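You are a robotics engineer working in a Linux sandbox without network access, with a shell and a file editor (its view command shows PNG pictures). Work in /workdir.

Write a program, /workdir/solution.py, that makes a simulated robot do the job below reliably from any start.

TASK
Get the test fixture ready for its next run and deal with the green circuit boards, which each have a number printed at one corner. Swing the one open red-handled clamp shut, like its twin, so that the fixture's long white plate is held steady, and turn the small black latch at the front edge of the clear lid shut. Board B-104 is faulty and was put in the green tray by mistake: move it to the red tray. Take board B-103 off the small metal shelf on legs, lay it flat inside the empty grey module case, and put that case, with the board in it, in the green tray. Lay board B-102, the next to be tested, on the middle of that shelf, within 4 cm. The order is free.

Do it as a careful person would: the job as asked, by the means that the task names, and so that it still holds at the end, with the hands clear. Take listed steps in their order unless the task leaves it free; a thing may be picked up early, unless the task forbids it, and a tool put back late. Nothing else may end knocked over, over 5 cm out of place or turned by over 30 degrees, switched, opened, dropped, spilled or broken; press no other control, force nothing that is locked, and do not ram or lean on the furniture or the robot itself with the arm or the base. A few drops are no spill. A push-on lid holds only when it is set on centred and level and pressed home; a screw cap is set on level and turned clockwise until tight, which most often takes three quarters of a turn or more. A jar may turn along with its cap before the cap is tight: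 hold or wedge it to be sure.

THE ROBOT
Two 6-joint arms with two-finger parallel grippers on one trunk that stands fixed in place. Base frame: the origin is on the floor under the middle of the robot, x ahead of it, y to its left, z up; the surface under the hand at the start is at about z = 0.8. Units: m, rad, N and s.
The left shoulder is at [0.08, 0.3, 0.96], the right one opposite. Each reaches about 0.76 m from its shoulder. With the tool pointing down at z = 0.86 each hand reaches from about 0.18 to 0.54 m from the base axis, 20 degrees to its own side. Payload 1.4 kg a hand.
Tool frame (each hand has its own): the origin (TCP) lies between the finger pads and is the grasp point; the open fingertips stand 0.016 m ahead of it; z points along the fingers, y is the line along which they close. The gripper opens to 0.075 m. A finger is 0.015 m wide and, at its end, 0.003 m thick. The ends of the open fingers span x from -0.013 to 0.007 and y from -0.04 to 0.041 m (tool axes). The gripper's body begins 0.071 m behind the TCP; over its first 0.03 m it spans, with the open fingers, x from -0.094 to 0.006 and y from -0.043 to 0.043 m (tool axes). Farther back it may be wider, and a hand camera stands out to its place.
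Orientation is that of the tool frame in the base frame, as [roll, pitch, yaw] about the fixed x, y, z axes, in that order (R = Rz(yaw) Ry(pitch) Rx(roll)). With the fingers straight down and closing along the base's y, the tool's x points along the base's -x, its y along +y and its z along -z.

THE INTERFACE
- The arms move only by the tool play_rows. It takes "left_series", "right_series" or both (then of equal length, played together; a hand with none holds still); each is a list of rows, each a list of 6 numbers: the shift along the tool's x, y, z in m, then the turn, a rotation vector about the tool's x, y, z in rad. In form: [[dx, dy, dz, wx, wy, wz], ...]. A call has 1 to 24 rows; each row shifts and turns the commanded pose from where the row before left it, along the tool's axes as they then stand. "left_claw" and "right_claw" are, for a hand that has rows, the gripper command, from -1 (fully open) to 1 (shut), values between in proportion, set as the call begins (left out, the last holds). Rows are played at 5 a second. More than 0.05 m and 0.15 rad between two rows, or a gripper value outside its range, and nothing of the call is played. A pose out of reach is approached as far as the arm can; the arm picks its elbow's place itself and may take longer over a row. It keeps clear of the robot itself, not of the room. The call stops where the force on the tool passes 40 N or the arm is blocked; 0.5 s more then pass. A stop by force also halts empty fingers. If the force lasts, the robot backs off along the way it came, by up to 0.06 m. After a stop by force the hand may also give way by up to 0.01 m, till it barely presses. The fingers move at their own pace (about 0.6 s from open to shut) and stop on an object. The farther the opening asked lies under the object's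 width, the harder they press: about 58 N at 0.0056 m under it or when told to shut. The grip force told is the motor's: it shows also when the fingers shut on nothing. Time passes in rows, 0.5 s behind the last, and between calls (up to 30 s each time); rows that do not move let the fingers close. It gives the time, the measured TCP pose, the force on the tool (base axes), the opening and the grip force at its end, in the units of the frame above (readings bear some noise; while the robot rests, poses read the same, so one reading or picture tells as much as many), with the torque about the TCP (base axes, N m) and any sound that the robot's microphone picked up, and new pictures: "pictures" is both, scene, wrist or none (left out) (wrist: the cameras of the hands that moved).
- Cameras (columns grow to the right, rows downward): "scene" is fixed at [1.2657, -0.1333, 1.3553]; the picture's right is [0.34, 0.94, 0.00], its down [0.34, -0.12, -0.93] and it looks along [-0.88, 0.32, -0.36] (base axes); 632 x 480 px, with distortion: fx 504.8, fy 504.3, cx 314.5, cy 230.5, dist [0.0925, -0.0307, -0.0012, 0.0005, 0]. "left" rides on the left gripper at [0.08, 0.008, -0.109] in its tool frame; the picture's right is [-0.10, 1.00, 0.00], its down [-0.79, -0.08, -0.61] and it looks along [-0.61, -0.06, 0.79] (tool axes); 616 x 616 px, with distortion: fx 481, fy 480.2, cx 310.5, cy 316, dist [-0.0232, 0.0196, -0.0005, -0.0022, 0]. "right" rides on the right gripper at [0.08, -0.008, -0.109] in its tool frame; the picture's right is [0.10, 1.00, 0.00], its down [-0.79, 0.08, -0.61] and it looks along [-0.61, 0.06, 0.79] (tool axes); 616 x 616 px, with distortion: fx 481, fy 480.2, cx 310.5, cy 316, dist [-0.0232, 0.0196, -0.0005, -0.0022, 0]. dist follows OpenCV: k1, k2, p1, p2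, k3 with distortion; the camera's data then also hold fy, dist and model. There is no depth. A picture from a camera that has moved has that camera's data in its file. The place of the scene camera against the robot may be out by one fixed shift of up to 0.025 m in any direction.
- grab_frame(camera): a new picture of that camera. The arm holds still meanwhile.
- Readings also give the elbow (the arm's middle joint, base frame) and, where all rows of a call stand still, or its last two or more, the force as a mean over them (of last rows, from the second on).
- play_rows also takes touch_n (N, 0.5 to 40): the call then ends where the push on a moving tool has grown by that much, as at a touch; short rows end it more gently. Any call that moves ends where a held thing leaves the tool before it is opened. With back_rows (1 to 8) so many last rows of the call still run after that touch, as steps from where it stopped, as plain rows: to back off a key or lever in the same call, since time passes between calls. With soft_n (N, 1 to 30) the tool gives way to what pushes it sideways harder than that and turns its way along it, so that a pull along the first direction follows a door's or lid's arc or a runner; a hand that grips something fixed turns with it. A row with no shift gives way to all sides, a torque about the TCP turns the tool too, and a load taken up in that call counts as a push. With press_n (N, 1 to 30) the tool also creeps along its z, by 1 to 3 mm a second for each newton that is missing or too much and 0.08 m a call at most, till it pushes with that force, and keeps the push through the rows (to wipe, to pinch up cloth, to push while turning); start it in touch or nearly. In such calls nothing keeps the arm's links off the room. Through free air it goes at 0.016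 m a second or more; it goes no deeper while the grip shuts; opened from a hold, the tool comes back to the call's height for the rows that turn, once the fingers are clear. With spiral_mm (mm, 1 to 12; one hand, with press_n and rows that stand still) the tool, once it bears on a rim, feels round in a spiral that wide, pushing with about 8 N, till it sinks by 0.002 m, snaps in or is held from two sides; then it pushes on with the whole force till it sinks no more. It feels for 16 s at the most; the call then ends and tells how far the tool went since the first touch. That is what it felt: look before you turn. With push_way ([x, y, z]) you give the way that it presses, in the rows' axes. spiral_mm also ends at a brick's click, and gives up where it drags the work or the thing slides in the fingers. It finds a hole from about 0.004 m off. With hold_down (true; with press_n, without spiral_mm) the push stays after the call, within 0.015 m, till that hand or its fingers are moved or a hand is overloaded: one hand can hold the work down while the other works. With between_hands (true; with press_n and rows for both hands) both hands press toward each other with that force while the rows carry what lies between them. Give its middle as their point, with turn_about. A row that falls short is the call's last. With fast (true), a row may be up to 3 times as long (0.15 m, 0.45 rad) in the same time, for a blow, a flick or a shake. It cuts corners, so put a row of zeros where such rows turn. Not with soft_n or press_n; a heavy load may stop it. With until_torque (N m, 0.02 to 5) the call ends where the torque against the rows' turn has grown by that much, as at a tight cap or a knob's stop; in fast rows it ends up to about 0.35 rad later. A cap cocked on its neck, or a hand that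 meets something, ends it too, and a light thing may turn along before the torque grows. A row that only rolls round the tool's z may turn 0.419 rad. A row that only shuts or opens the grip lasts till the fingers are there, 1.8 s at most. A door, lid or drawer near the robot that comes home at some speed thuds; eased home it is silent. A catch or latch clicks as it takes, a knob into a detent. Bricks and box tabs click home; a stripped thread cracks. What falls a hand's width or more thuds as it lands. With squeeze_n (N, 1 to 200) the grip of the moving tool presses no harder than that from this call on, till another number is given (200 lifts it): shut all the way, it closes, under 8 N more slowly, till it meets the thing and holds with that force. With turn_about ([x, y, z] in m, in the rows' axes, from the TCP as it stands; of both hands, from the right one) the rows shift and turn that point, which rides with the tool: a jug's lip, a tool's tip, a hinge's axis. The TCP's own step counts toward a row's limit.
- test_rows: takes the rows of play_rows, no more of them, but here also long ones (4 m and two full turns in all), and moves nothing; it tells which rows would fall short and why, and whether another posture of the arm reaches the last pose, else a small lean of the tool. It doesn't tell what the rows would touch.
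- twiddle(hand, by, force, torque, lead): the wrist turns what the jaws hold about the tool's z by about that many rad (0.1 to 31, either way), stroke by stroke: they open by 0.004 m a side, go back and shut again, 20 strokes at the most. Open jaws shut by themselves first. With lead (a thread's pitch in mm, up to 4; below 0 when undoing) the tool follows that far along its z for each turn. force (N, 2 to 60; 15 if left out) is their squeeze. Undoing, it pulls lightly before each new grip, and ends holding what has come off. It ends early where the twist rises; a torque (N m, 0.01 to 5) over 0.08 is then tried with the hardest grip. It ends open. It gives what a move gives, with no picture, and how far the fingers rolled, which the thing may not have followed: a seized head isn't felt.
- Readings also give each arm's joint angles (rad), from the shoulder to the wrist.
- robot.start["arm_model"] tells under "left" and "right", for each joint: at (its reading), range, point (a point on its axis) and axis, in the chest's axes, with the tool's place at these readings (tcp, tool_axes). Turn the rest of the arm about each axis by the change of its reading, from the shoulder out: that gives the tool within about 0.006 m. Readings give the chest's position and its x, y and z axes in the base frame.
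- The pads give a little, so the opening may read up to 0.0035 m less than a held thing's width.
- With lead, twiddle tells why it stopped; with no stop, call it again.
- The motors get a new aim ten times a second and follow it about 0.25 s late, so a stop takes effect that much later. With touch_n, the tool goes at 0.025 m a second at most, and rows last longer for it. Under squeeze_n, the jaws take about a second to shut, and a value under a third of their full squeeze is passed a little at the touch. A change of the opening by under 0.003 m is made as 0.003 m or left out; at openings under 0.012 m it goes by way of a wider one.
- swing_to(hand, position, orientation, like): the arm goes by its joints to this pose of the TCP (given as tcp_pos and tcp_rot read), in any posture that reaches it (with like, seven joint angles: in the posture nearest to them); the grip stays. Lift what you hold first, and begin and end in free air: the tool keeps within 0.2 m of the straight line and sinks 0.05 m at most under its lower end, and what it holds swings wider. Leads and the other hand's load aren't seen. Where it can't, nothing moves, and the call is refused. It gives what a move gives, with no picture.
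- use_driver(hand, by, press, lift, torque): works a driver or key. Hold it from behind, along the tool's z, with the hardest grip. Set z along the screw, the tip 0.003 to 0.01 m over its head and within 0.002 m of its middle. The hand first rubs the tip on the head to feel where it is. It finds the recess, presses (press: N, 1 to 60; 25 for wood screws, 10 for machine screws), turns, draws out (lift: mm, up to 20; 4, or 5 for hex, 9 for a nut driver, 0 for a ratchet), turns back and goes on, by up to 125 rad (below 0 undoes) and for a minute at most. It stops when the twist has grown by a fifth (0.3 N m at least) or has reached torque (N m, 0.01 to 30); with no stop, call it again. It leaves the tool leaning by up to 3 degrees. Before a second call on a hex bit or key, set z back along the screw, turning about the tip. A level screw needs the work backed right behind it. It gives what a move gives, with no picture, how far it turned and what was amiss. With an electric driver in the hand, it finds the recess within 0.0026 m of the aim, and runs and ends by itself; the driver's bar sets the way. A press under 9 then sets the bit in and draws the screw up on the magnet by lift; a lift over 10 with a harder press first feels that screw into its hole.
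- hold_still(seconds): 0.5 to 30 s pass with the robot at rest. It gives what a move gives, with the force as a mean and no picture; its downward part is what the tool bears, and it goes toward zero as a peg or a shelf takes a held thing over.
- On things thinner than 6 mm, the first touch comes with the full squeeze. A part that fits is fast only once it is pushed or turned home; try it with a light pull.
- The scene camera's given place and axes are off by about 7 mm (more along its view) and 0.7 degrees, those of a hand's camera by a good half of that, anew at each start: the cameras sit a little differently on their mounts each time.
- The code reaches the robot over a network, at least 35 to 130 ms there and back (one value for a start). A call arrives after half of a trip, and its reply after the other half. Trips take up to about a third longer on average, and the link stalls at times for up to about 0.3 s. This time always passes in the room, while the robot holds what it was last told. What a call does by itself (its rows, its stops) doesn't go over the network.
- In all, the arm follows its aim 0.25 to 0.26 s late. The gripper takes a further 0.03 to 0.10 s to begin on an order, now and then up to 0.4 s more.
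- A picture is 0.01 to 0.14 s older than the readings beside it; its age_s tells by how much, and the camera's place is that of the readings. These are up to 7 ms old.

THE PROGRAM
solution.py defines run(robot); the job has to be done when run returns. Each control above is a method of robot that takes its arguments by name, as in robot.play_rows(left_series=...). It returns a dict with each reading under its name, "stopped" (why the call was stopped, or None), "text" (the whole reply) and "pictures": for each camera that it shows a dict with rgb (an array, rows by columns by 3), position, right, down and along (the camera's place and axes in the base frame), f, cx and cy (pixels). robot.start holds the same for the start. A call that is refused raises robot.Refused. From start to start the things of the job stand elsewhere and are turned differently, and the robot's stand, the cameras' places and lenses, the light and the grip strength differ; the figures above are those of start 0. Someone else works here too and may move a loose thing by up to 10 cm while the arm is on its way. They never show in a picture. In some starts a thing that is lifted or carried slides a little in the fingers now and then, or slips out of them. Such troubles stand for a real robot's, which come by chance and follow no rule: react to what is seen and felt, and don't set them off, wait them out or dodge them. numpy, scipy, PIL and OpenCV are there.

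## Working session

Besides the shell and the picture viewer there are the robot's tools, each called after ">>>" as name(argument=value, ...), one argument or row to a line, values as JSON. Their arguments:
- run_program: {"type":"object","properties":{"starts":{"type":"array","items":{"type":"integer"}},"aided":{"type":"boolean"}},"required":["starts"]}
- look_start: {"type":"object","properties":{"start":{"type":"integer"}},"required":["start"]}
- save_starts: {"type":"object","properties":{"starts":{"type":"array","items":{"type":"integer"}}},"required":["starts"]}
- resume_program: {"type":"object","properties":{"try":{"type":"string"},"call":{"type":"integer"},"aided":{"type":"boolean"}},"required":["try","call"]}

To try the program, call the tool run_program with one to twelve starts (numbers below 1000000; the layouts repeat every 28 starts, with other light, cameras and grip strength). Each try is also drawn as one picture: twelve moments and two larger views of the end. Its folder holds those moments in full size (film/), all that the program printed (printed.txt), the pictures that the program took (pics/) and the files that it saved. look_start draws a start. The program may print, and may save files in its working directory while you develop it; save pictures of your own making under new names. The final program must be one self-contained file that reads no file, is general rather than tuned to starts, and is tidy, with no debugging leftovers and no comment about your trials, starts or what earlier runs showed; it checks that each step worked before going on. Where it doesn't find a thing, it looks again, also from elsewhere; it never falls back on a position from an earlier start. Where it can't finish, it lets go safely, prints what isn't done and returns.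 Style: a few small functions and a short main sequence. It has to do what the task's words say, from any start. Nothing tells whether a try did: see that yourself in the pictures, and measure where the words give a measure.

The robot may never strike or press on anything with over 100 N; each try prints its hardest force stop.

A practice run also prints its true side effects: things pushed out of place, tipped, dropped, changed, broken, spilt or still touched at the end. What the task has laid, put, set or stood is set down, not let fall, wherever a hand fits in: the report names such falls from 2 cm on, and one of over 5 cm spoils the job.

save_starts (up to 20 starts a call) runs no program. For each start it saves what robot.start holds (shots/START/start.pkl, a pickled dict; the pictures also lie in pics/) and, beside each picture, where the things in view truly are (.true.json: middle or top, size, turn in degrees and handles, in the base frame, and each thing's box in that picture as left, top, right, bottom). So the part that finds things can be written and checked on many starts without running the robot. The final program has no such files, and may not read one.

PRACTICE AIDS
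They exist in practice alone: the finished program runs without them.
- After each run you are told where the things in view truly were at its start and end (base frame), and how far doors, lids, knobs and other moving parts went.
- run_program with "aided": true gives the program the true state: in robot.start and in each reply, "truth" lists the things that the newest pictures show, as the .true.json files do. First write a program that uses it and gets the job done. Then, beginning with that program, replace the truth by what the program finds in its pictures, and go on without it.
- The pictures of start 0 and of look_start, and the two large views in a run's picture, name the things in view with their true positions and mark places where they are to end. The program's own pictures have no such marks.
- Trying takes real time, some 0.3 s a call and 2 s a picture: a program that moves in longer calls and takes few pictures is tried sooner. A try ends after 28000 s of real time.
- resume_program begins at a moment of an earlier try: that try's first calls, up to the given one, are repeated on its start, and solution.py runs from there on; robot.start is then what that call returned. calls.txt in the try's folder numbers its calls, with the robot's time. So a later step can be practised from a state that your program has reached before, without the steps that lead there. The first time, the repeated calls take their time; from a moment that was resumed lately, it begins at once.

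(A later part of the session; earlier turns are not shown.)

>>> run_program(
  starts=[171,199,176,178,170,181],
  aided=true,
)

```text
start 171: the program ran to its end; ended at 906 s after 488 calls; force stops 0; side effects: none; picture: runs/035_start171/film.png
truly, at the start (base frame, m): console-side clamp lever middle [0.78, -0.009, 0.932], turned to 58.0 degrees (shut 0.0, open 58.0); lid latch middle [0.677, -0.466, 0.936], turned to 90.0 degrees (shut 0.0, open 90.0); circuit board middle [0.4, -0.43, 0.813], turned 90.0 degrees; red tray top [0.37, -0.005, 0.803], turned -91.0 degrees; circuit board middle [0.621, -0.197, 0.97], turned 179.0 degrees; grey module case middle [0.425, -0.211, 0.807], turned -28.0 degrees; green tray top [0.4, -0.43, 0.803], turned 90.0 degrees; circuit board middle [0.265, -0.228, 0.809], turned -57.0 degrees; pick-off shelf top [0.59, -0.174, 0.961], turned 90.0 degrees; reset button middle [0.505, 0.325, 0.867], slid to -0.0 (shut 0.0, open 0.004); emergency stop button middle [0.51, 0.235, 0.886], slid to 0.0 (shut 0.0, open 0.008); module cover middle [0.32, 0.4, 0.818], turned 90.0 degrees; pass tray middle [0.4, -0.43, 0.811], turned 90.0 degrees; electronics module middle [0.312, 0.4, 0.81], turned 90.0 degrees; tester mode dial middle [0.575, 0.3, 0.869], turned to 0.0 degrees (shut 0.0, open 60.0); tester power switch middle [0.575, 0.365, 0.869], turned to 60.0 degrees (shut 0.0, open 60.0)
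truly, at the end (base frame, m): console-side clamp lever middle [0.78, -0.057, 0.955], turned to -0.0 degrees (shut 0.0, open 58.0); lid latch middle [0.677, -0.465, 0.936], turned to -0.0 degrees (shut 0.0, open 90.0); circuit board middle [0.37, -0.003, 0.813], turned 149.0 degrees; red tray top [0.37, -0.005, 0.803], turned -91.0 degrees; circuit board middle [0.4, -0.43, 0.815], turned 30.0 degrees; grey module case middle [0.406, -0.426, 0.811], turned -60.0 degrees; green tray top [0.4, -0.43, 0.803], turned 90.0 degrees; circuit board middle [0.59, -0.186, 0.97], turned -76.0 degrees; pick-off shelf top [0.59, -0.174, 0.961], turned 90.0 degrees; module cover middle [0.32, 0.4, 0.818], turned 90.0 degrees; electronics module middle [0.312, 0.4, 0.81], turned 90.0 degrees; module cover middle [0.32, 0.55, 0.818], turned 90.0 degrees; electronics module middle [0.312, 0.55, 0.81], turned 90.0 degrees; pass tray middle [0.4, -0.43, 0.811], turned 90.0 degrees; start button middle [0.505, 0.365, 0.867], slid to -0.0 (shut 0.0, open 0.004); reset button middle [0.505, 0.325, 0.867], slid to -0.0 (shut 0.0, open 0.004)
truly, parts that move: console-side clamp lever turns from 0 (shut) to 58 (open) degrees: 58 at the start, -0 to 58 on the way, -0 at the end; lid latch turns from 0 (shut) to 90 (open) degrees: 90 at the start, -0 to 90 on the way, -0 at the end; reset button slides from 0 (shut) to 4 (open) mm: -0 at the start, -0 to -0 on the way, -0 at the end; emergency stop button slides from 0 (shut) to 8 (open) mm: 0 at the start, 0 to 0 on the way, 0 at the end; tester mode dial turns from 0 (shut) to 60 (open) degrees: 0 at the start, 0 to 0 on the way, 0 at the end; tester power switch turns from 0 (shut) to 60 (open) degrees: 60 at the start, 60 to 60 on the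 way, 60 at the end; flash button slides from 0 (shut) to 4 (open) mm: -0 at the start, -0 to -0 on the way, -0 at the end; start button slides from 0 (shut) to 4 (open) mm: -0 at the start, -0 to -0 on the way, -0 at the end
Not done: the clamp shut.

start 199: the program ran to its end; ended at 552 s after 306 calls; force stops 0; side effects: none; picture: runs/035_start199/film.png
truly, at the start (base frame, m): console-side clamp lever middle [0.78, -0.009, 0.932], turned to 58.0 degrees (shut 0.0, open 58.0); lid latch middle [0.677, -0.466, 0.936], turned to 90.0 degrees (shut 0.0, open 90.0); circuit board middle [0.4, -0.43, 0.813], turned 90.0 degrees; red tray top [0.37, -0.005, 0.803], turned -91.0 degrees; circuit board middle [0.621, -0.197, 0.97], turned 179.0 degrees; grey module case middle [0.425, -0.211, 0.807], turned -28.0 degrees; green tray top [0.4, -0.43, 0.803], turned 90.0 degrees; circuit board middle [0.265, -0.228, 0.809], turned -57.0 degrees; pick-off shelf top [0.59, -0.174, 0.961], turned 90.0 degrees; reset button middle [0.505, 0.325, 0.867], slid to -0.0 (shut 0.0, open 0.004); start button middle [0.505, 0.365, 0.867], slid to -0.0 (shut 0.0, open 0.004); emergency stop button middle [0.51, 0.235, 0.886], slid to 0.0 (shut 0.0, open 0.008); module cover middle [0.32, 0.4, 0.818], turned 90.0 degrees; pass tray middle [0.4, -0.43, 0.811], turned 90.0 degrees; electronics module middle [0.312, 0.4, 0.81], turned 90.0 degrees; tester mode dial middle [0.575, 0.3, 0.869], turned to 0.0 degrees (shut 0.0, open 60.0)
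truly, at the end (base frame, m): console-side clamp lever middle [0.78, -0.057, 0.955], turned to -0.0 degrees (shut 0.0, open 58.0); lid latch middle [0.677, -0.465, 0.936], turned to -0.0 degrees (shut 0.0, open 90.0); circuit board middle [0.369, -0.005, 0.813], turned 149.0 degrees; red tray top [0.37, -0.005, 0.803], turned -91.0 degrees; circuit board middle [0.395, -0.43, 0.815], turned -150.0 degrees; grey module case middle [0.402, -0.427, 0.811], turned -60.0 degrees; green tray top [0.4, -0.43, 0.803], turned 90.0 degrees; circuit board middle [0.591, -0.182, 0.97], turned -75.0 degrees; pick-off shelf top [0.59, -0.174, 0.961], turned 90.0 degrees; module cover middle [0.32, 0.4, 0.818], turned 90.0 degrees; electronics module middle [0.312, 0.4, 0.81], turned 90.0 degrees; module cover middle [0.32, 0.55, 0.818], turned 90.0 degrees; pass tray middle [0.4, -0.43, 0.811], turned 90.0 degrees; electronics module middle [0.312, 0.55, 0.81], turned 90.0 degrees; start button middle [0.505, 0.365, 0.867], slid to -0.0 (shut 0.0, open 0.004); reset button middle [0.505, 0.325, 0.867], slid to -0.0 (shut 0.0, open 0.004)
truly, parts that move: console-side clamp lever turns from 0 (shut) to 58 (open) degrees: 58 at the start, -0 to 58 on the way, -0 at the end; lid latch turns from 0 (shut) to 90 (open) degrees: 90 at the start, 0 to 90 on the way, -0 at the end; reset button slides from 0 (shut) to 4 (open) mm: -0 at the start, -0 to -0 on the way, -0 at the end; start button slides from 0 (shut) to 4 (open) mm: -0 at the start, -0 to -0 on the way, -0 at the end; emergency stop button slides from 0 (shut) to 8 (open) mm: 0 at the start, 0 to 0 on the way, 0 at the end; tester mode dial turns from 0 (shut) to 60 (open) degrees: 0 at the start, 0 to 0 on the way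, 0 at the end; tester power switch turns from 0 (shut) to 60 (open) degrees: 60 at the start, 60 to 60 on the way, 60 at the end; flash button slides from 0 (shut) to 4 (open) mm: -0 at the start, -0 to -0 on the way, -0 at the end
All done.

start 176: the program ran to its end; ended at 604 s after 325 calls; force stops 0; side effects: none; picture: runs/035_start176/film.png
truly, at the start (base frame, m): console-side clamp lever middle [0.83, 0.241, 0.932], turned to 58.0 degrees (shut 0.0, open 58.0); lid latch middle [0.727, -0.216, 0.936], turned to 90.0 degrees (shut 0.0, open 90.0); circuit board middle [0.45, -0.18, 0.813], turned 90.0 degrees; red tray top [0.394, 0.271, 0.803], turned 50.0 degrees; circuit board middle [0.662, 0.076, 0.97], turned 108.0 degrees; grey module case middle [0.493, -0.007, 0.807], turned 125.0 degrees; green tray top [0.45, -0.18, 0.803], turned 90.0 degrees; circuit board middle [0.323, -0.003, 0.809], turned -44.0 degrees; pick-off shelf top [0.64, 0.076, 0.961], turned 90.0 degrees; reject tray middle [0.394, 0.271, 0.811], turned 50.0 degrees; pass tray middle [0.45, -0.18, 0.811], turned 90.0 degrees; programming plug middle [0.55, 0.345, 0.847], turned 90.0 degrees; flash button middle [0.552, 0.398, 0.835], slid to -0.0 (shut 0.0, open 0.004); electronics module middle [0.612, 0.235, 0.81], turned 93.0 degrees; module cover middle [0.62, 0.235, 0.818], turned 93.0 degrees; emergency stop button middle [0.56, 0.485, 0.886], slid to 0.0 (shut 0.0, open 0.008)
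truly, at the end (base frame, m): console-side clamp lever middle [0.83, 0.193, 0.955], turned to -0.0 degrees (shut 0.0, open 58.0); lid latch middle [0.727, -0.215, 0.936], turned to -0.0 degrees (shut 0.0, open 90.0); circuit board middle [0.464, -0.182, 0.815], turned -30.0 degrees; grey module case middle [0.455, -0.178, 0.811], turned 60.0 degrees; green tray top [0.45, -0.18, 0.803], turned 90.0 degrees; circuit board middle [0.64, 0.064, 0.97], turned 75.0 degrees; pick-off shelf top [0.64, 0.076, 0.961], turned 90.0 degrees; reject tray middle [0.394, 0.271, 0.811], turned 50.0 degrees; module cover middle [0.37, 0.65, 0.818], turned 90.0 degrees; electronics module middle [0.362, 0.65, 0.81], turned 90.0 degrees; emergency stop button middle [0.56, 0.485, 0.886], slid to 0.0 (shut 0.0, open 0.008); programming plug middle [0.55, 0.345, 0.847], turned 90.0 degrees; flash button middle [0.552, 0.398, 0.835], slid to -0.0 (shut 0.0, open 0.004); pass tray middle [0.45, -0.18, 0.811], turned 90.0 degrees; reset button middle [0.555, 0.575, 0.867], slid to -0.0 (shut 0.0, open 0.004); start button middle [0.555, 0.615, 0.867], slid to -0.0 (shut 0.0, open 0.004)
truly, parts that move: console-side clamp lever turns from 0 (shut) to 58 (open) degrees: 58 at the start, -0 to 58 on the way, -0 at the end; lid latch turns from 0 (shut) to 90 (open) degrees: 90 at the start, -0 to 90 on the way, -0 at the end; flash button slides from 0 (shut) to 4 (open) mm: -0 at the start, -0 to -0 on the way, -0 at the end; emergency stop button slides from 0 (shut) to 8 (open) mm: 0 at the start, 0 to 0 on the way, 0 at the end; reset button slides from 0 (shut) to 4 (open) mm: -0 at the start, -0 to -0 on the way, -0 at the end; sprung pressure fingers slides from 0 (shut) to 3 (open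) mm: 1.4 at the start, 1.4 to 1.4 on the way, 1.4 at the end; acrylic fixture lid turns from 0 (shut) to 72 (open) degrees: -0 at the start, -0 to -0 on the way, -0 at the end; console-side clamp arm turns from 0 (shut) to 90 (open) degrees: 88 at the start, 0 to 88 on the way, 0 at the end
case: stopped in row 7 (right hand): the held thing left the tool; the commanded pose is now the measured one
case: stopped in row 6 (right hand): the held thing left the tool; the commanded pose is now the measured one
All done.

start 178: the program ran to its end; ended at 615 s after 334 calls; force stops 0; side effects: none; picture: runs/035_start178/film.png
truly, at the start (base frame, m): console-side clamp lever middle [0.83, 0.241, 0.932], turned to 58.0 degrees (shut 0.0, open 58.0); lid latch middle [0.727, -0.216, 0.936], turned to 90.0 degrees (shut 0.0, open 90.0); circuit board middle [0.45, -0.18, 0.813], turned 90.0 degrees; red tray top [0.418, 0.276, 0.803], turned -4.0 degrees; circuit board middle [0.663, 0.049, 0.97], turned 69.0 degrees; grey module case middle [0.481, 0.046, 0.807], turned 163.0 degrees; green tray top [0.45, -0.18, 0.803], turned 90.0 degrees; circuit board middle [0.295, 0.032, 0.809], turned 26.0 degrees; pick-off shelf top [0.64, 0.076, 0.961], turned 90.0 degrees; reject tray middle [0.418, 0.276, 0.811], turned -4.0 degrees; pass tray middle [0.45, -0.18, 0.811], turned 90.0 degrees; programming plug middle [0.55, 0.345, 0.847], turned 90.0 degrees; electronics module middle [0.612, 0.235, 0.81], turned 93.0 degrees; module cover middle [0.62, 0.235, 0.818], turned 93.0 degrees; emergency stop button middle [0.56, 0.485, 0.886], slid to 0.0 (shut 0.0, open 0.008); grey case cover middle [0.6, -0.435, 0.806], turned 94.0 degrees
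truly, at the end (base frame, m): console-side clamp lever middle [0.83, 0.193, 0.955], turned to -0.0 degrees (shut 0.0, open 58.0); lid latch middle [0.727, -0.215, 0.936], turned to -0.0 degrees (shut 0.0, open 90.0); circuit board middle [0.42, 0.276, 0.813], turned 116.0 degrees; red tray top [0.418, 0.276, 0.803], turned -5.0 degrees; circuit board middle [0.456, -0.178, 0.815], turned 30.0 degrees; grey module case middle [0.449, -0.182, 0.811], turned 120.0 degrees; green tray top [0.45, -0.18, 0.803], turned 90.0 degrees; circuit board middle [0.642, 0.065, 0.97], turned 75.0 degrees; pick-off shelf top [0.64, 0.076, 0.961], turned 90.0 degrees; reject tray middle [0.418, 0.276, 0.811], turned -5.0 degrees; module cover middle [0.37, 0.65, 0.818], turned 90.0 degrees; electronics module middle [0.362, 0.65, 0.81], turned 90.0 degrees; emergency stop button middle [0.56, 0.485, 0.886], slid to 0.0 (shut 0.0, open 0.008); flash button middle [0.552, 0.398, 0.835], slid to -0.0 (shut 0.0, open 0.004); programming plug middle [0.55, 0.345, 0.847], turned 90.0 degrees; pass tray middle [0.45, -0.18, 0.811], turned 90.0 degrees
truly, parts that move: console-side clamp lever turns from 0 (shut) to 58 (open) degrees: 58 at the start, -0 to 58 on the way, -0 at the end; lid latch turns from 0 (shut) to 90 (open) degrees: 90 at the start, -0 to 90 on the way, -0 at the end; emergency stop button slides from 0 (shut) to 8 (open) mm: 0 at the start, 0 to 0 on the way, 0 at the end; reset button slides from 0 (shut) to 4 (open) mm: -0 at the start, -0 to -0 on the way, -0 at the end; flash button slides from 0 (shut) to 4 (open) mm: -0 at the start, -0 to -0 on the way, -0 at the end; start button slides from 0 (shut) to 4 (open) mm: -0 at the start, -0 to -0 on the way,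 -0 at the end; console-side clamp arm turns from 0 (shut) to 90 (open) degrees: 88 at the start, 0 to 88 on the way, 0 at the end; sprung pressure fingers slides from 0 (shut) to 3 (open) mm: 1.4 at the start, 1.4 to 1.4 on the way, 1.4 at the end
All done.

start 170: the program did not end by itself; ended at 385 s after 213 calls; force stops 0; side effects: none; picture: runs/035_start170/film.png
truly, at the start (base frame, m): console-side clamp lever middle [0.78, 0.091, 0.932], turned to 58.0 degrees (shut 0.0, open 58.0); lid latch middle [0.677, -0.366, 0.936], turned to 90.0 degrees (shut 0.0, open 90.0); circuit board middle [0.4, -0.33, 0.813], turned 90.0 degrees; circuit board middle [0.615, -0.077, 0.97], turned 2.0 degrees; grey module case middle [0.42, -0.121, 0.807], turned 158.0 degrees; green tray top [0.4, -0.33, 0.803], turned 90.0 degrees; circuit board middle [0.268, -0.143, 0.809], turned -166.0 degrees; pick-off shelf top [0.59, -0.074, 0.961], turned 90.0 degrees; pass tray middle [0.4, -0.33, 0.811], turned 90.0 degrees; emergency stop button middle [0.51, 0.335, 0.886], slid to 0.0 (shut 0.0, open 0.008); flash button middle [0.502, 0.248, 0.835], slid to -0.0 (shut 0.0, open 0.004); programming plug middle [0.5, 0.195, 0.847], turned 90.0 degrees; reset button middle [0.505, 0.425, 0.867], slid to -0.0 (shut 0.0, open 0.004); start button middle [0.505, 0.465, 0.867], slid to -0.0 (shut 0.0, open 0.004); module cover middle [0.32, 0.5, 0.818], turned 90.0 degrees; electronics module middle [0.312, 0.5, 0.81], turned 90.0 degrees
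truly, at the end (base frame, m): console-side clamp lever middle [0.78, 0.043, 0.955], turned to -0.0 degrees (shut 0.0, open 58.0); lid latch middle [0.677, -0.366, 0.936], turned to 90.0 degrees (shut 0.0, open 90.0); circuit board middle [0.317, 0.068, 0.813], turned 153.0 degrees; circuit board middle [0.414, -0.324, 0.815], turned 30.0 degrees; grey module case middle [0.405, -0.329, 0.811], turned 120.0 degrees; green tray top [0.4, -0.33, 0.803], turned 90.0 degrees; circuit board middle [0.268, -0.143, 0.809], turned -166.0 degrees; pick-off shelf top [0.59, -0.074, 0.961], turned 90.0 degrees; module cover middle [0.32, 0.5, 0.818], turned 90.0 degrees; electronics module middle [0.312, 0.5, 0.81], turned 90.0 degrees; sprung pressure fingers middle [0.791, -0.233, 0.919], slid to 0.0014 (shut 0.0, open 0.003); white nest plate middle [0.792, -0.237, 0.9], turned 90.0 degrees; tray-side clamp lever middle [0.81, -0.515, 0.955], turned to -0.0 degrees (shut 0.0, open 58.0); pass tray middle [0.4, -0.33, 0.811], turned 90.0 degrees; tray-side clamp arm middle [0.81, -0.494, 0.915], turned to 0.0 degrees (shut 0.0, open 90.0); acrylic fixture lid middle [0.801, -0.231, 0.931], turned to -0.0 degrees (shut 0.0, open 72.0)
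truly, parts that move: console-side clamp lever turns from 0 (shut) to 58 (open) degrees: 58 at the start, -0 to 58 on the way, -0 at the end; lid latch turns from 0 (shut) to 90 (open) degrees: 90 at the start, 90 to 90 on the way, 90 at the end; emergency stop button slides from 0 (shut) to 8 (open) mm: 0 at the start, 0 to 0 on the way, 0 at the end; flash button slides from 0 (shut) to 4 (open) mm: -0 at the start, -0 to -0 on the way, -0 at the end; reset button slides from 0 (shut) to 4 (open) mm: -0 at the start, -0 to -0 on the way, -0 at the end; start button slides from 0 (shut) to 4 (open) mm: -0 at the start, -0 to -0 on the way, -0 at the end; press ram slides from 0 (shut) to 60 (open) mm: -0 at the start, -0 to -0 on the way, -0 at the end; tester mode dial turns from 0 (shut) to 60 (open) degrees: 0 at the start, 0 to 0 on the way, 0 at the end

start 181: the program ran to its end; ended at 544 s after 301 calls; force stops 0; side effects: none; picture: runs/035_start181/film.png
truly, at the start (base frame, m): console-side clamp lever middle [0.78, 0.091, 0.932], turned to 58.0 degrees (shut 0.0, open 58.0); lid latch middle [0.677, -0.366, 0.936], turned to 90.0 degrees (shut 0.0, open 90.0); circuit board middle [0.4, -0.33, 0.813], turned 90.0 degrees; red tray top [0.312, 0.082, 0.803], turned -43.0 degrees; circuit board middle [0.608, -0.112, 0.97], turned 154.0 degrees; grey module case middle [0.447, -0.111, 0.807], turned 67.0 degrees; green tray top [0.4, -0.33, 0.803], turned 90.0 degrees; circuit board middle [0.251, -0.134, 0.809], turned -16.0 degrees; pick-off shelf top [0.59, -0.074, 0.961], turned 90.0 degrees; pass tray middle [0.4, -0.33, 0.811], turned 90.0 degrees; emergency stop button middle [0.51, 0.335, 0.886], slid to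 0.0 (shut 0.0, open 0.008); flash button middle [0.502, 0.248, 0.835], slid to -0.0 (shut 0.0, open 0.004); programming plug middle [0.5, 0.195, 0.847], turned 90.0 degrees; reset button middle [0.505, 0.425, 0.867], slid to -0.0 (shut 0.0, open 0.004); module cover middle [0.32, 0.5, 0.818], turned 90.0 degrees; electronics module middle [0.312, 0.5, 0.81], turned 90.0 degrees
truly, at the end (base frame, m): console-side clamp lever middle [0.78, 0.043, 0.955], turned to -0.0 degrees (shut 0.0, open 58.0); lid latch middle [0.677, -0.365, 0.936], turned to -0.0 degrees (shut 0.0, open 90.0); circuit board middle [0.313, 0.082, 0.813], turned 152.0 degrees; red tray top [0.312, 0.082, 0.803], turned -43.0 degrees; circuit board middle [0.406, -0.332, 0.815], turned 150.0 degrees; grey module case middle [0.401, -0.329, 0.811], turned 60.0 degrees; green tray top [0.4, -0.33, 0.803], turned 90.0 degrees; circuit board middle [0.59, -0.087, 0.97], turned -76.0 degrees; pick-off shelf top [0.59, -0.074, 0.961], turned 90.0 degrees; module cover middle [0.32, 0.5, 0.818], turned 90.0 degrees; electronics module middle [0.312, 0.5, 0.81], turned 90.0 degrees; pass tray middle [0.4, -0.33, 0.811], turned 90.0 degrees; reset button middle [0.505, 0.425, 0.867], slid to -0.0 (shut 0.0, open 0.004); emergency stop button middle [0.51, 0.335, 0.886], slid to 0.0 (shut 0.0, open 0.008); module cover middle [0.32, 0.65, 0.818], turned 90.0 degrees; electronics module middle [0.312, 0.65, 0.81], turned 90.0 degrees
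truly, parts that move: console-side clamp lever turns from 0 (shut) to 58 (open) degrees: 58 at the start, -0 to 58 on the way, -0 at the end; lid latch turns from 0 (shut) to 90 (open) degrees: 90 at the start, -0 to 90 on the way, -0 at the end; emergency stop button slides from 0 (shut) to 8 (open) mm: 0 at the start, 0 to 0 on the way, 0 at the end; flash button slides from 0 (shut) to 4 (open) mm: -0 at the start, -0 to -0 on the way, -0 at the end; reset button slides from 0 (shut) to 4 (open) mm: -0 at the start, -0 to -0 on the way, -0 at the end; start button slides from 0 (shut) to 4 (open) mm: -0 at the start, -0 to -0 on the way, -0 at the end; sprung pressure fingers slides from 0 (shut) to 3 (open) mm: 1.4 at the start, 1.4 to 1.4 on the way, 1.4 at the end; acrylic fixture lid turns from 0 (shut) to 72 (open) degrees: -0 at the start, -0 to -0 on the way, -0 at the end
All done.
```

```bash
cd /workdir; ls; ls runs | tail -12; ls runs/035_start170; tail -30 runs/035_start170/printed.txt; tail -8 runs/035_start170/calls.txt | cut -c1-300; wc src/*
```

```text
__pycache__
build.py
dev
pics
py
runs
shots
solution.py
src
src_v1
src_v2
src_v3
src_v4
src_v5
src_v6
start0
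tbl.py
v
030_start134
030_start143
031_start132
032_start132
033_start132
034_start132
035_start170
035_start171
035_start176
035_start178
035_start181
035_start199
calls.txt
film
film.png
notes.txt
pics
printed.txt
solution.py
206 372.6 s play_rows
207 377.9 s play_rows
208 378.0 s grab_frame
209 379.5 s play_rows
210 379.6 s grab_frame
211 383.4 s play_rows
212 383.5 s grab_frame
213 385.4 s play_rows
   63   267  1919 src/p0.py
  230  1897 13277 src/p1.py
  160  1156  9249 src/p2.py
  136  1011  7146 src/p3.py
  105   834  5863 src/p4.py
  155  1098  9079 src/p5.py
  270  1551 12627 src/p6.py
  171  1260  9814 src/p7.py
   33   159  1286 src/p8.py
 1323  9233 70260 total
```

```bash
cd /workdir; cat src/p7.py src/p8.py
```

```text
from p6 import *

Design = namedtuple("Design", "frame open key spheres contact flare corner surplus lean")
LEVERS = {"clamp": Design(shift(.19, .131, -.061) @ turn(1, -90 * DEG), 58 * DEG, (4, -4, 0, 0),
                          [(55, -10.2, 0, 1), (55, 0.2, 0, 1), (55, -5, -4, 1), (55, -5, 4, 1), (84.3, -5, 0, 8.3)],
                          (73, 3.3, 0), 13, (93, 4), 0.015, 0.055),
          "latch": Design(shift(.0875, -.28, -.021) @ turn(2, np.pi), 90 * DEG, (-0.6, -0.6, -0.6, 1.2),
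                          [(x, y, z, 2.2) for x in (-3.6, 20.3) for y in (-.5, .5) for z in (-3.3, 3.3)],
                          (18, 2.7, -5), 0, (23, 5.5), 0, 0.02)}
CIRCLE = turn(2, np.arange(0, 360, 15) * DEG)[:, :3, 0]
GAP = 0.008


def outline_kernel(points):
    """A filter for the contrast across the hull of points (px from its middle)."""
    mask = cv2.fillConvexPoly(np.zeros((483, 483), np.float32), cv2.convexHull(np.int32(48 * points + 16 * 241)), 1, shift=4)
    mask = cv2.resize(mask, (161, 161), interpolation=cv2.INTER_AREA)
    kernel = mask - cv2.GaussianBlur(mask, (0, 0), 3)
    return 2 * kernel / abs(kernel).sum()


class Lever:
    """A handle that turns about its frame's z axis and is shut at the angle zero."""

    def __init__(self, world, name):
        self.world, self.name, self.design = world, name, LEVERS[name]
        self.angle, self.surplus, self.pushed, self.watcher, self.failed = self.design.open, self.design.surplus, False, None, []

    @property
    def frame(self):
        return self.world.station() @ self.design.frame

    def match(self, pic, slack):
        """Score, angle and shift (camera frame) that lay the grip's outline best on the picture."""
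        key = np.clip(pic.rgb / pic.white @ self.design.key[:3] + self.design.key[3], 0, 1).astype(np.float32)
        spheres, found = np.divide(self.design.spheres, 1000), []
        angles, twists = (np.arange(-4 * DEG, self.design.open + 0.1, 2 * DEG), [0]) if self.pushed else ([self.angle], (-0.06, 0, 0.06))
        for angle, twist in product(angles, twists):
            centres = apply(inv(pic.camera()) @ self.frame @ turn(2, angle), spheres[:, :3])
            middle = centres.mean(0)
            window = cv2.getRectSubPix(key, (301, 301), tuple(pic.project(middle)))
            aside = np.moveaxis(np.mgrid[-70:71, -70:71][::-1], 0, -1) / np.diag(pic.K)[:2] * middle[2]
            for depth in np.linspace(-1.5, 1.5, 13) * slack:
                away = middle / norm(middle) * depth
                rim = pic.project(centres + away + CIRCLE[:, None] * spheres[:, 3:]).reshape(-1, 2) - pic.project(middle)
                score = cv2.matchTemplate(window, outline_kernel(rim @ turn(2, twist)[:2, :2]), cv2.TM_CCORR) - 0.015 * ((aside ** 2).sum(2) + depth ** 2) / slack ** 2
                found.append((score.max(), angle, away + (*aside.reshape(-1, 2)[score.argmax()], 0)))
        return max(found, key=lambda f: f[0])

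    def measure(self, arm):
        """Take a picture, and correct the lever's angle and the station's place, as this arm finds it."""
        pic = arm.picture()
        score, angle, offset = self.match(pic, 0.005 if arm is self.watcher else 0.01)
        note("lever", self.name, score, angle / DEG, pic.camera()[:3, :3] @ offset * 1000, lever_truth(self, pic, angle, offset))  #DEV
        if score < 0.25:
            raise Trouble("it is not to be seen")
        self.world.drift = self.world.drift + pic.camera()[:3, :3] @ offset
        self.angle, self.watcher = max(angle, 0), arm

    def pushing(self, arm, stances, angles, gap=0.):
        """For each stance and angle: the tool pose with the shut fingers a gap behind the grip, and how flawed (m) the touch is.

        A stance is the tool's azimuth, tilt and roll at the stop, and how much less it tilts for each radian that the lever is open.
        """
        (azimuth, tilt, roll, easing), angles = np.moveaxis(stances[..., None], -2, 0), np.array(angles)
        frames, (x, y, z), (end, top) = self.frame @ turn(2, angles), self.design.contact, self.design.corner
        local = at((0, 0, 0), inv(frames) @ aim(azimuth, tilt - easing * angles, roll))
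        finger = np.array(finger_points(0))[:, :3] - (0, 0, 16)
        points, tip = apply(local, finger), finger[:, 2] == 0
        x, z = x + self.design.flare * np.sin(angles), z - 1000 * self.surplus - points[..., tip, 2].min(-1)
        lead = np.where((points[..., 0] < end - x[:, None]) & (points[..., 2] < top - z[..., None]) | tip, points[..., 1], np.inf).min(-1)
        level = frames[:, :3, 1] * (1, 1, 0)
        behind = pose(level * (gap / (level ** 2).sum(1))[:, None])
        poses = behind @ frames @ at(np.stack([x + 0 * z, y - lead, z], -1) / 1000, local) @ shift(z=-0.016)
        short = np.clip(0.004 - arm.solve(poses)[1], 0, self.surplus)
        return pose(short[..., None] * self.frame[:3, 2]) @ poses, short + (points[..., tip, 1].min(-1) - lead) / 1000

    def behind(self, arm, stance, angle, gap=GAP):
        return self.pushing(arm, stance, [angle], gap)[0][0]


def drawn_back(T):
    return T @ shift(-0.015, 0, -0.07)


def plan_push(lever, arms):
    """The arm and stance that push the lever best, and the angle as far as which they reach."""
    grid = np.array(list(product(np.arange(-42, 43, 6) * DEG, np.arange(30, 97, 6) * DEG, np.arange(-105, 106, 15) * DEG, (0, 0.1, 0.2))))
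    angles, world, options = np.linspace(lever.angle, 0, 6), lever.world, []
    for arm in arms:
        stances = grid + (bearing(arm, lever.frame[:3, 3]), 0, 0, 0)
        poses, flaw = lever.pushing(arm, stances, np.r_[angles[0], angles, 0], np.r_[GAP, 0 * angles, -lever.design.surplus / 2])
        (q, reach), room = arm.solve(poses), world.obstacles(arm, lever.name).room(arm, poses, 0, sag=0.008)
        fine = np.logical_and.accumulate((room > 0.001) & (world.obstacles(arm).room(arm, drawn_back(poses[:, :1]), 0) > MARGIN), 1)
        cost = np.where(fine, 0.08 / (reach.clip(0) + 0.008) + 0.02 / np.minimum(room, 0.02) + 350 * flaw, 35).mean(1)
        cost += 3 * poses[:, -1, :3, 2] @ lever.frame[:3, 2] + 0.2 * norm(q[:, 0] - arm.q, axis=1)
        cost += sum(penalty * (norm(stances - stance, axis=1) < 0.4) for stance, penalty in lever.failed)
        best = cost.argmin()
        note("push option", arm.side, cost[best], grid[best] / DEG, reach[best, [0, 3, 6, 7]] * 1000, np.maximum(room[best, [0, 3, 6]] * 1000, -99), flaw[best, [0, 3, 6, 7]] * 1000)  #DEV
        options.append((cost[best], arm, stances[best], angles[fine[best, 1:-1]]))
    _, arm, stance, reached = min(options, key=lambda option: option[0])
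    if len(reached) < 2:
        raise Trouble("it is out of reach")
    return arm, stance, reached[-1]


def push(arm, lever, stance, end):
    """Lead the shut fingers along the lever's arc, as far as the angle end."""
    for T in lever.pushing(arm, stance, np.linspace(lever.angle, end, 2 + int((lever.angle - end) / 0.15)))[0]:
        arm.go(T, 0.006)
        note("stroke", (T - arm.tool())[:3, 3] @ lever.frame[:3, :3] * 1000, arm.clicks)  #DEV
        if (arm.tool() - T)[:3, 3] @ lever.frame[:3, 1] > 0.016:
            lever.failed.append((stance, 2))
            raise Trouble("something holds the hand back")


def press_home(arm, lever, stance, clicks):
    """Lean on the lever at its stop; returns the signs that it is home: a click, and a firm stop. If it met no stop, aim deeper next time."""
    lean = 0
    for gap in -0.004, -0.008, -0.011, *[-0.014] * 6:
        T, enough = lever.behind(arm, stance, 0, gap), lever.design.lean * (0.2 if arm.clicks > clicks else 1)
        arm.go(T, 0.006)
        lean += max((arm.tool() - T)[:3, 3] @ lever.frame[:3, 1], 0)
        note("lean", (T - arm.tool())[:3, 3] @ lever.frame[:3, :3] * 1000, lean * 1000, LAST['reply'][arm.side + '_wrist_force'] @ lever.frame[:3, :3], arm.clicks - clicks)  #DEV
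        if lean > enough:
            return 1 + (arm.clicks > clicks)
    lever.failed.append((stance, 0.5))
    lever.surplus = min(1.4 * lever.surplus, 0.03)
    return int(arm.clicks > clicks)


def stroke(world, arm, lever):
    """Come up behind the lever, push it and draw back; returns the signs that it is home."""
    arm.open_to(0)
    world.travel(arm, drawn_back(lever.behind(arm, plan_push(lever, [arm])[1], lever.angle)))
    lever.measure(arm)
    _, stance, end = plan_push(lever, [arm])
    world.travel(arm, drawn_back(lever.behind(arm, stance, lever.angle)))
    clicks, lever.pushed = arm.clicks, True
    try:
        arm.settle(lever.behind(arm, stance, lever.angle), 0.002)
        push(arm, lever, stance, end)
        clear = lever.behind(arm, stance, end)
        signs = 0 if end else press_home(arm, lever, stance, clicks)
        arm.settle(clear, 0.004, 6)
    finally:
        arm.go(drawn_back(arm.tool()), 0.012)
    return signs


def shut(world, name):
    """Push a lever until it is heard or felt, and also seen, to be at its stop."""
    lever, signs, done = Lever(world, name), 0, False
    for attempt in range(8):
        try:
            arm = plan_push(lever, world.arms)[0]
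            if arm is not lever.watcher:
                world.calibrate_on_shelf(arm)
                grip = apply(lever.frame @ turn(2, lever.angle), np.divide(lever.design.contact, 1000))
                world.travel(arm, best_view(arm, grip, 0.25, world.obstacles(arm), 0.5 * (attempt % 3 - 1) * (attempt > 0))[1])
                lever.measure(arm)
            signs += stroke(world, arm, lever)
            lever.measure(arm)
            done = signs >= 2 and lever.angle < (3 if attempt < 3 else 7) * DEG
        except Trouble as trouble:
            print(f"{name}: {trouble}")
            lever.watcher = None
        if done:
            break
    world.drift = np.zeros(3)
    return done
from p7 import *


def get_bearings(world):
    for shifted in (0, 9, -9, 4):
        try:
            world.survey(shifted)
            note({n: t.pose[:3, 3] * 1000 for n, t in world.things.items()})  #DEV
            return True
        except Trouble as trouble:
            print(trouble)
    return False


def sort_boards(world):
    """See to B-104, B-103 and the case; what is seen to be in its place stays untouched."""
    world.seen = {}
    rejected, filled = bring(world, "B-104", "red tray", TRAY_FLOOR @ YAWS, 0.03), fill_case(world)
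    return {"B-104 in the red tray": rejected, "B-103 in the case": filled, "the case in the green tray": rejected and filled and stow_case(world)}


def run(robot):
    world = World(robot)
    if not get_bearings(world):
        return print("Not done: the whole job.")
    ready_case(world)
    sort_boards(world)
    done = {f"the {name} shut": shut(world, name) for name in LEVERS}
    done.update(sort_boards(world))
    done["B-102 on the shelf"] = done["B-103 in the case"] and bring(world, "B-102", "shelf", YAWS, 0.02)
    with suppress(Trouble):
        world.travel(world.busy[0], home(world.busy[0]))
    print("All done." if all(done.values()) else "Not done: " + ", ".join(step for step in done if not done[step]) + ".")
```

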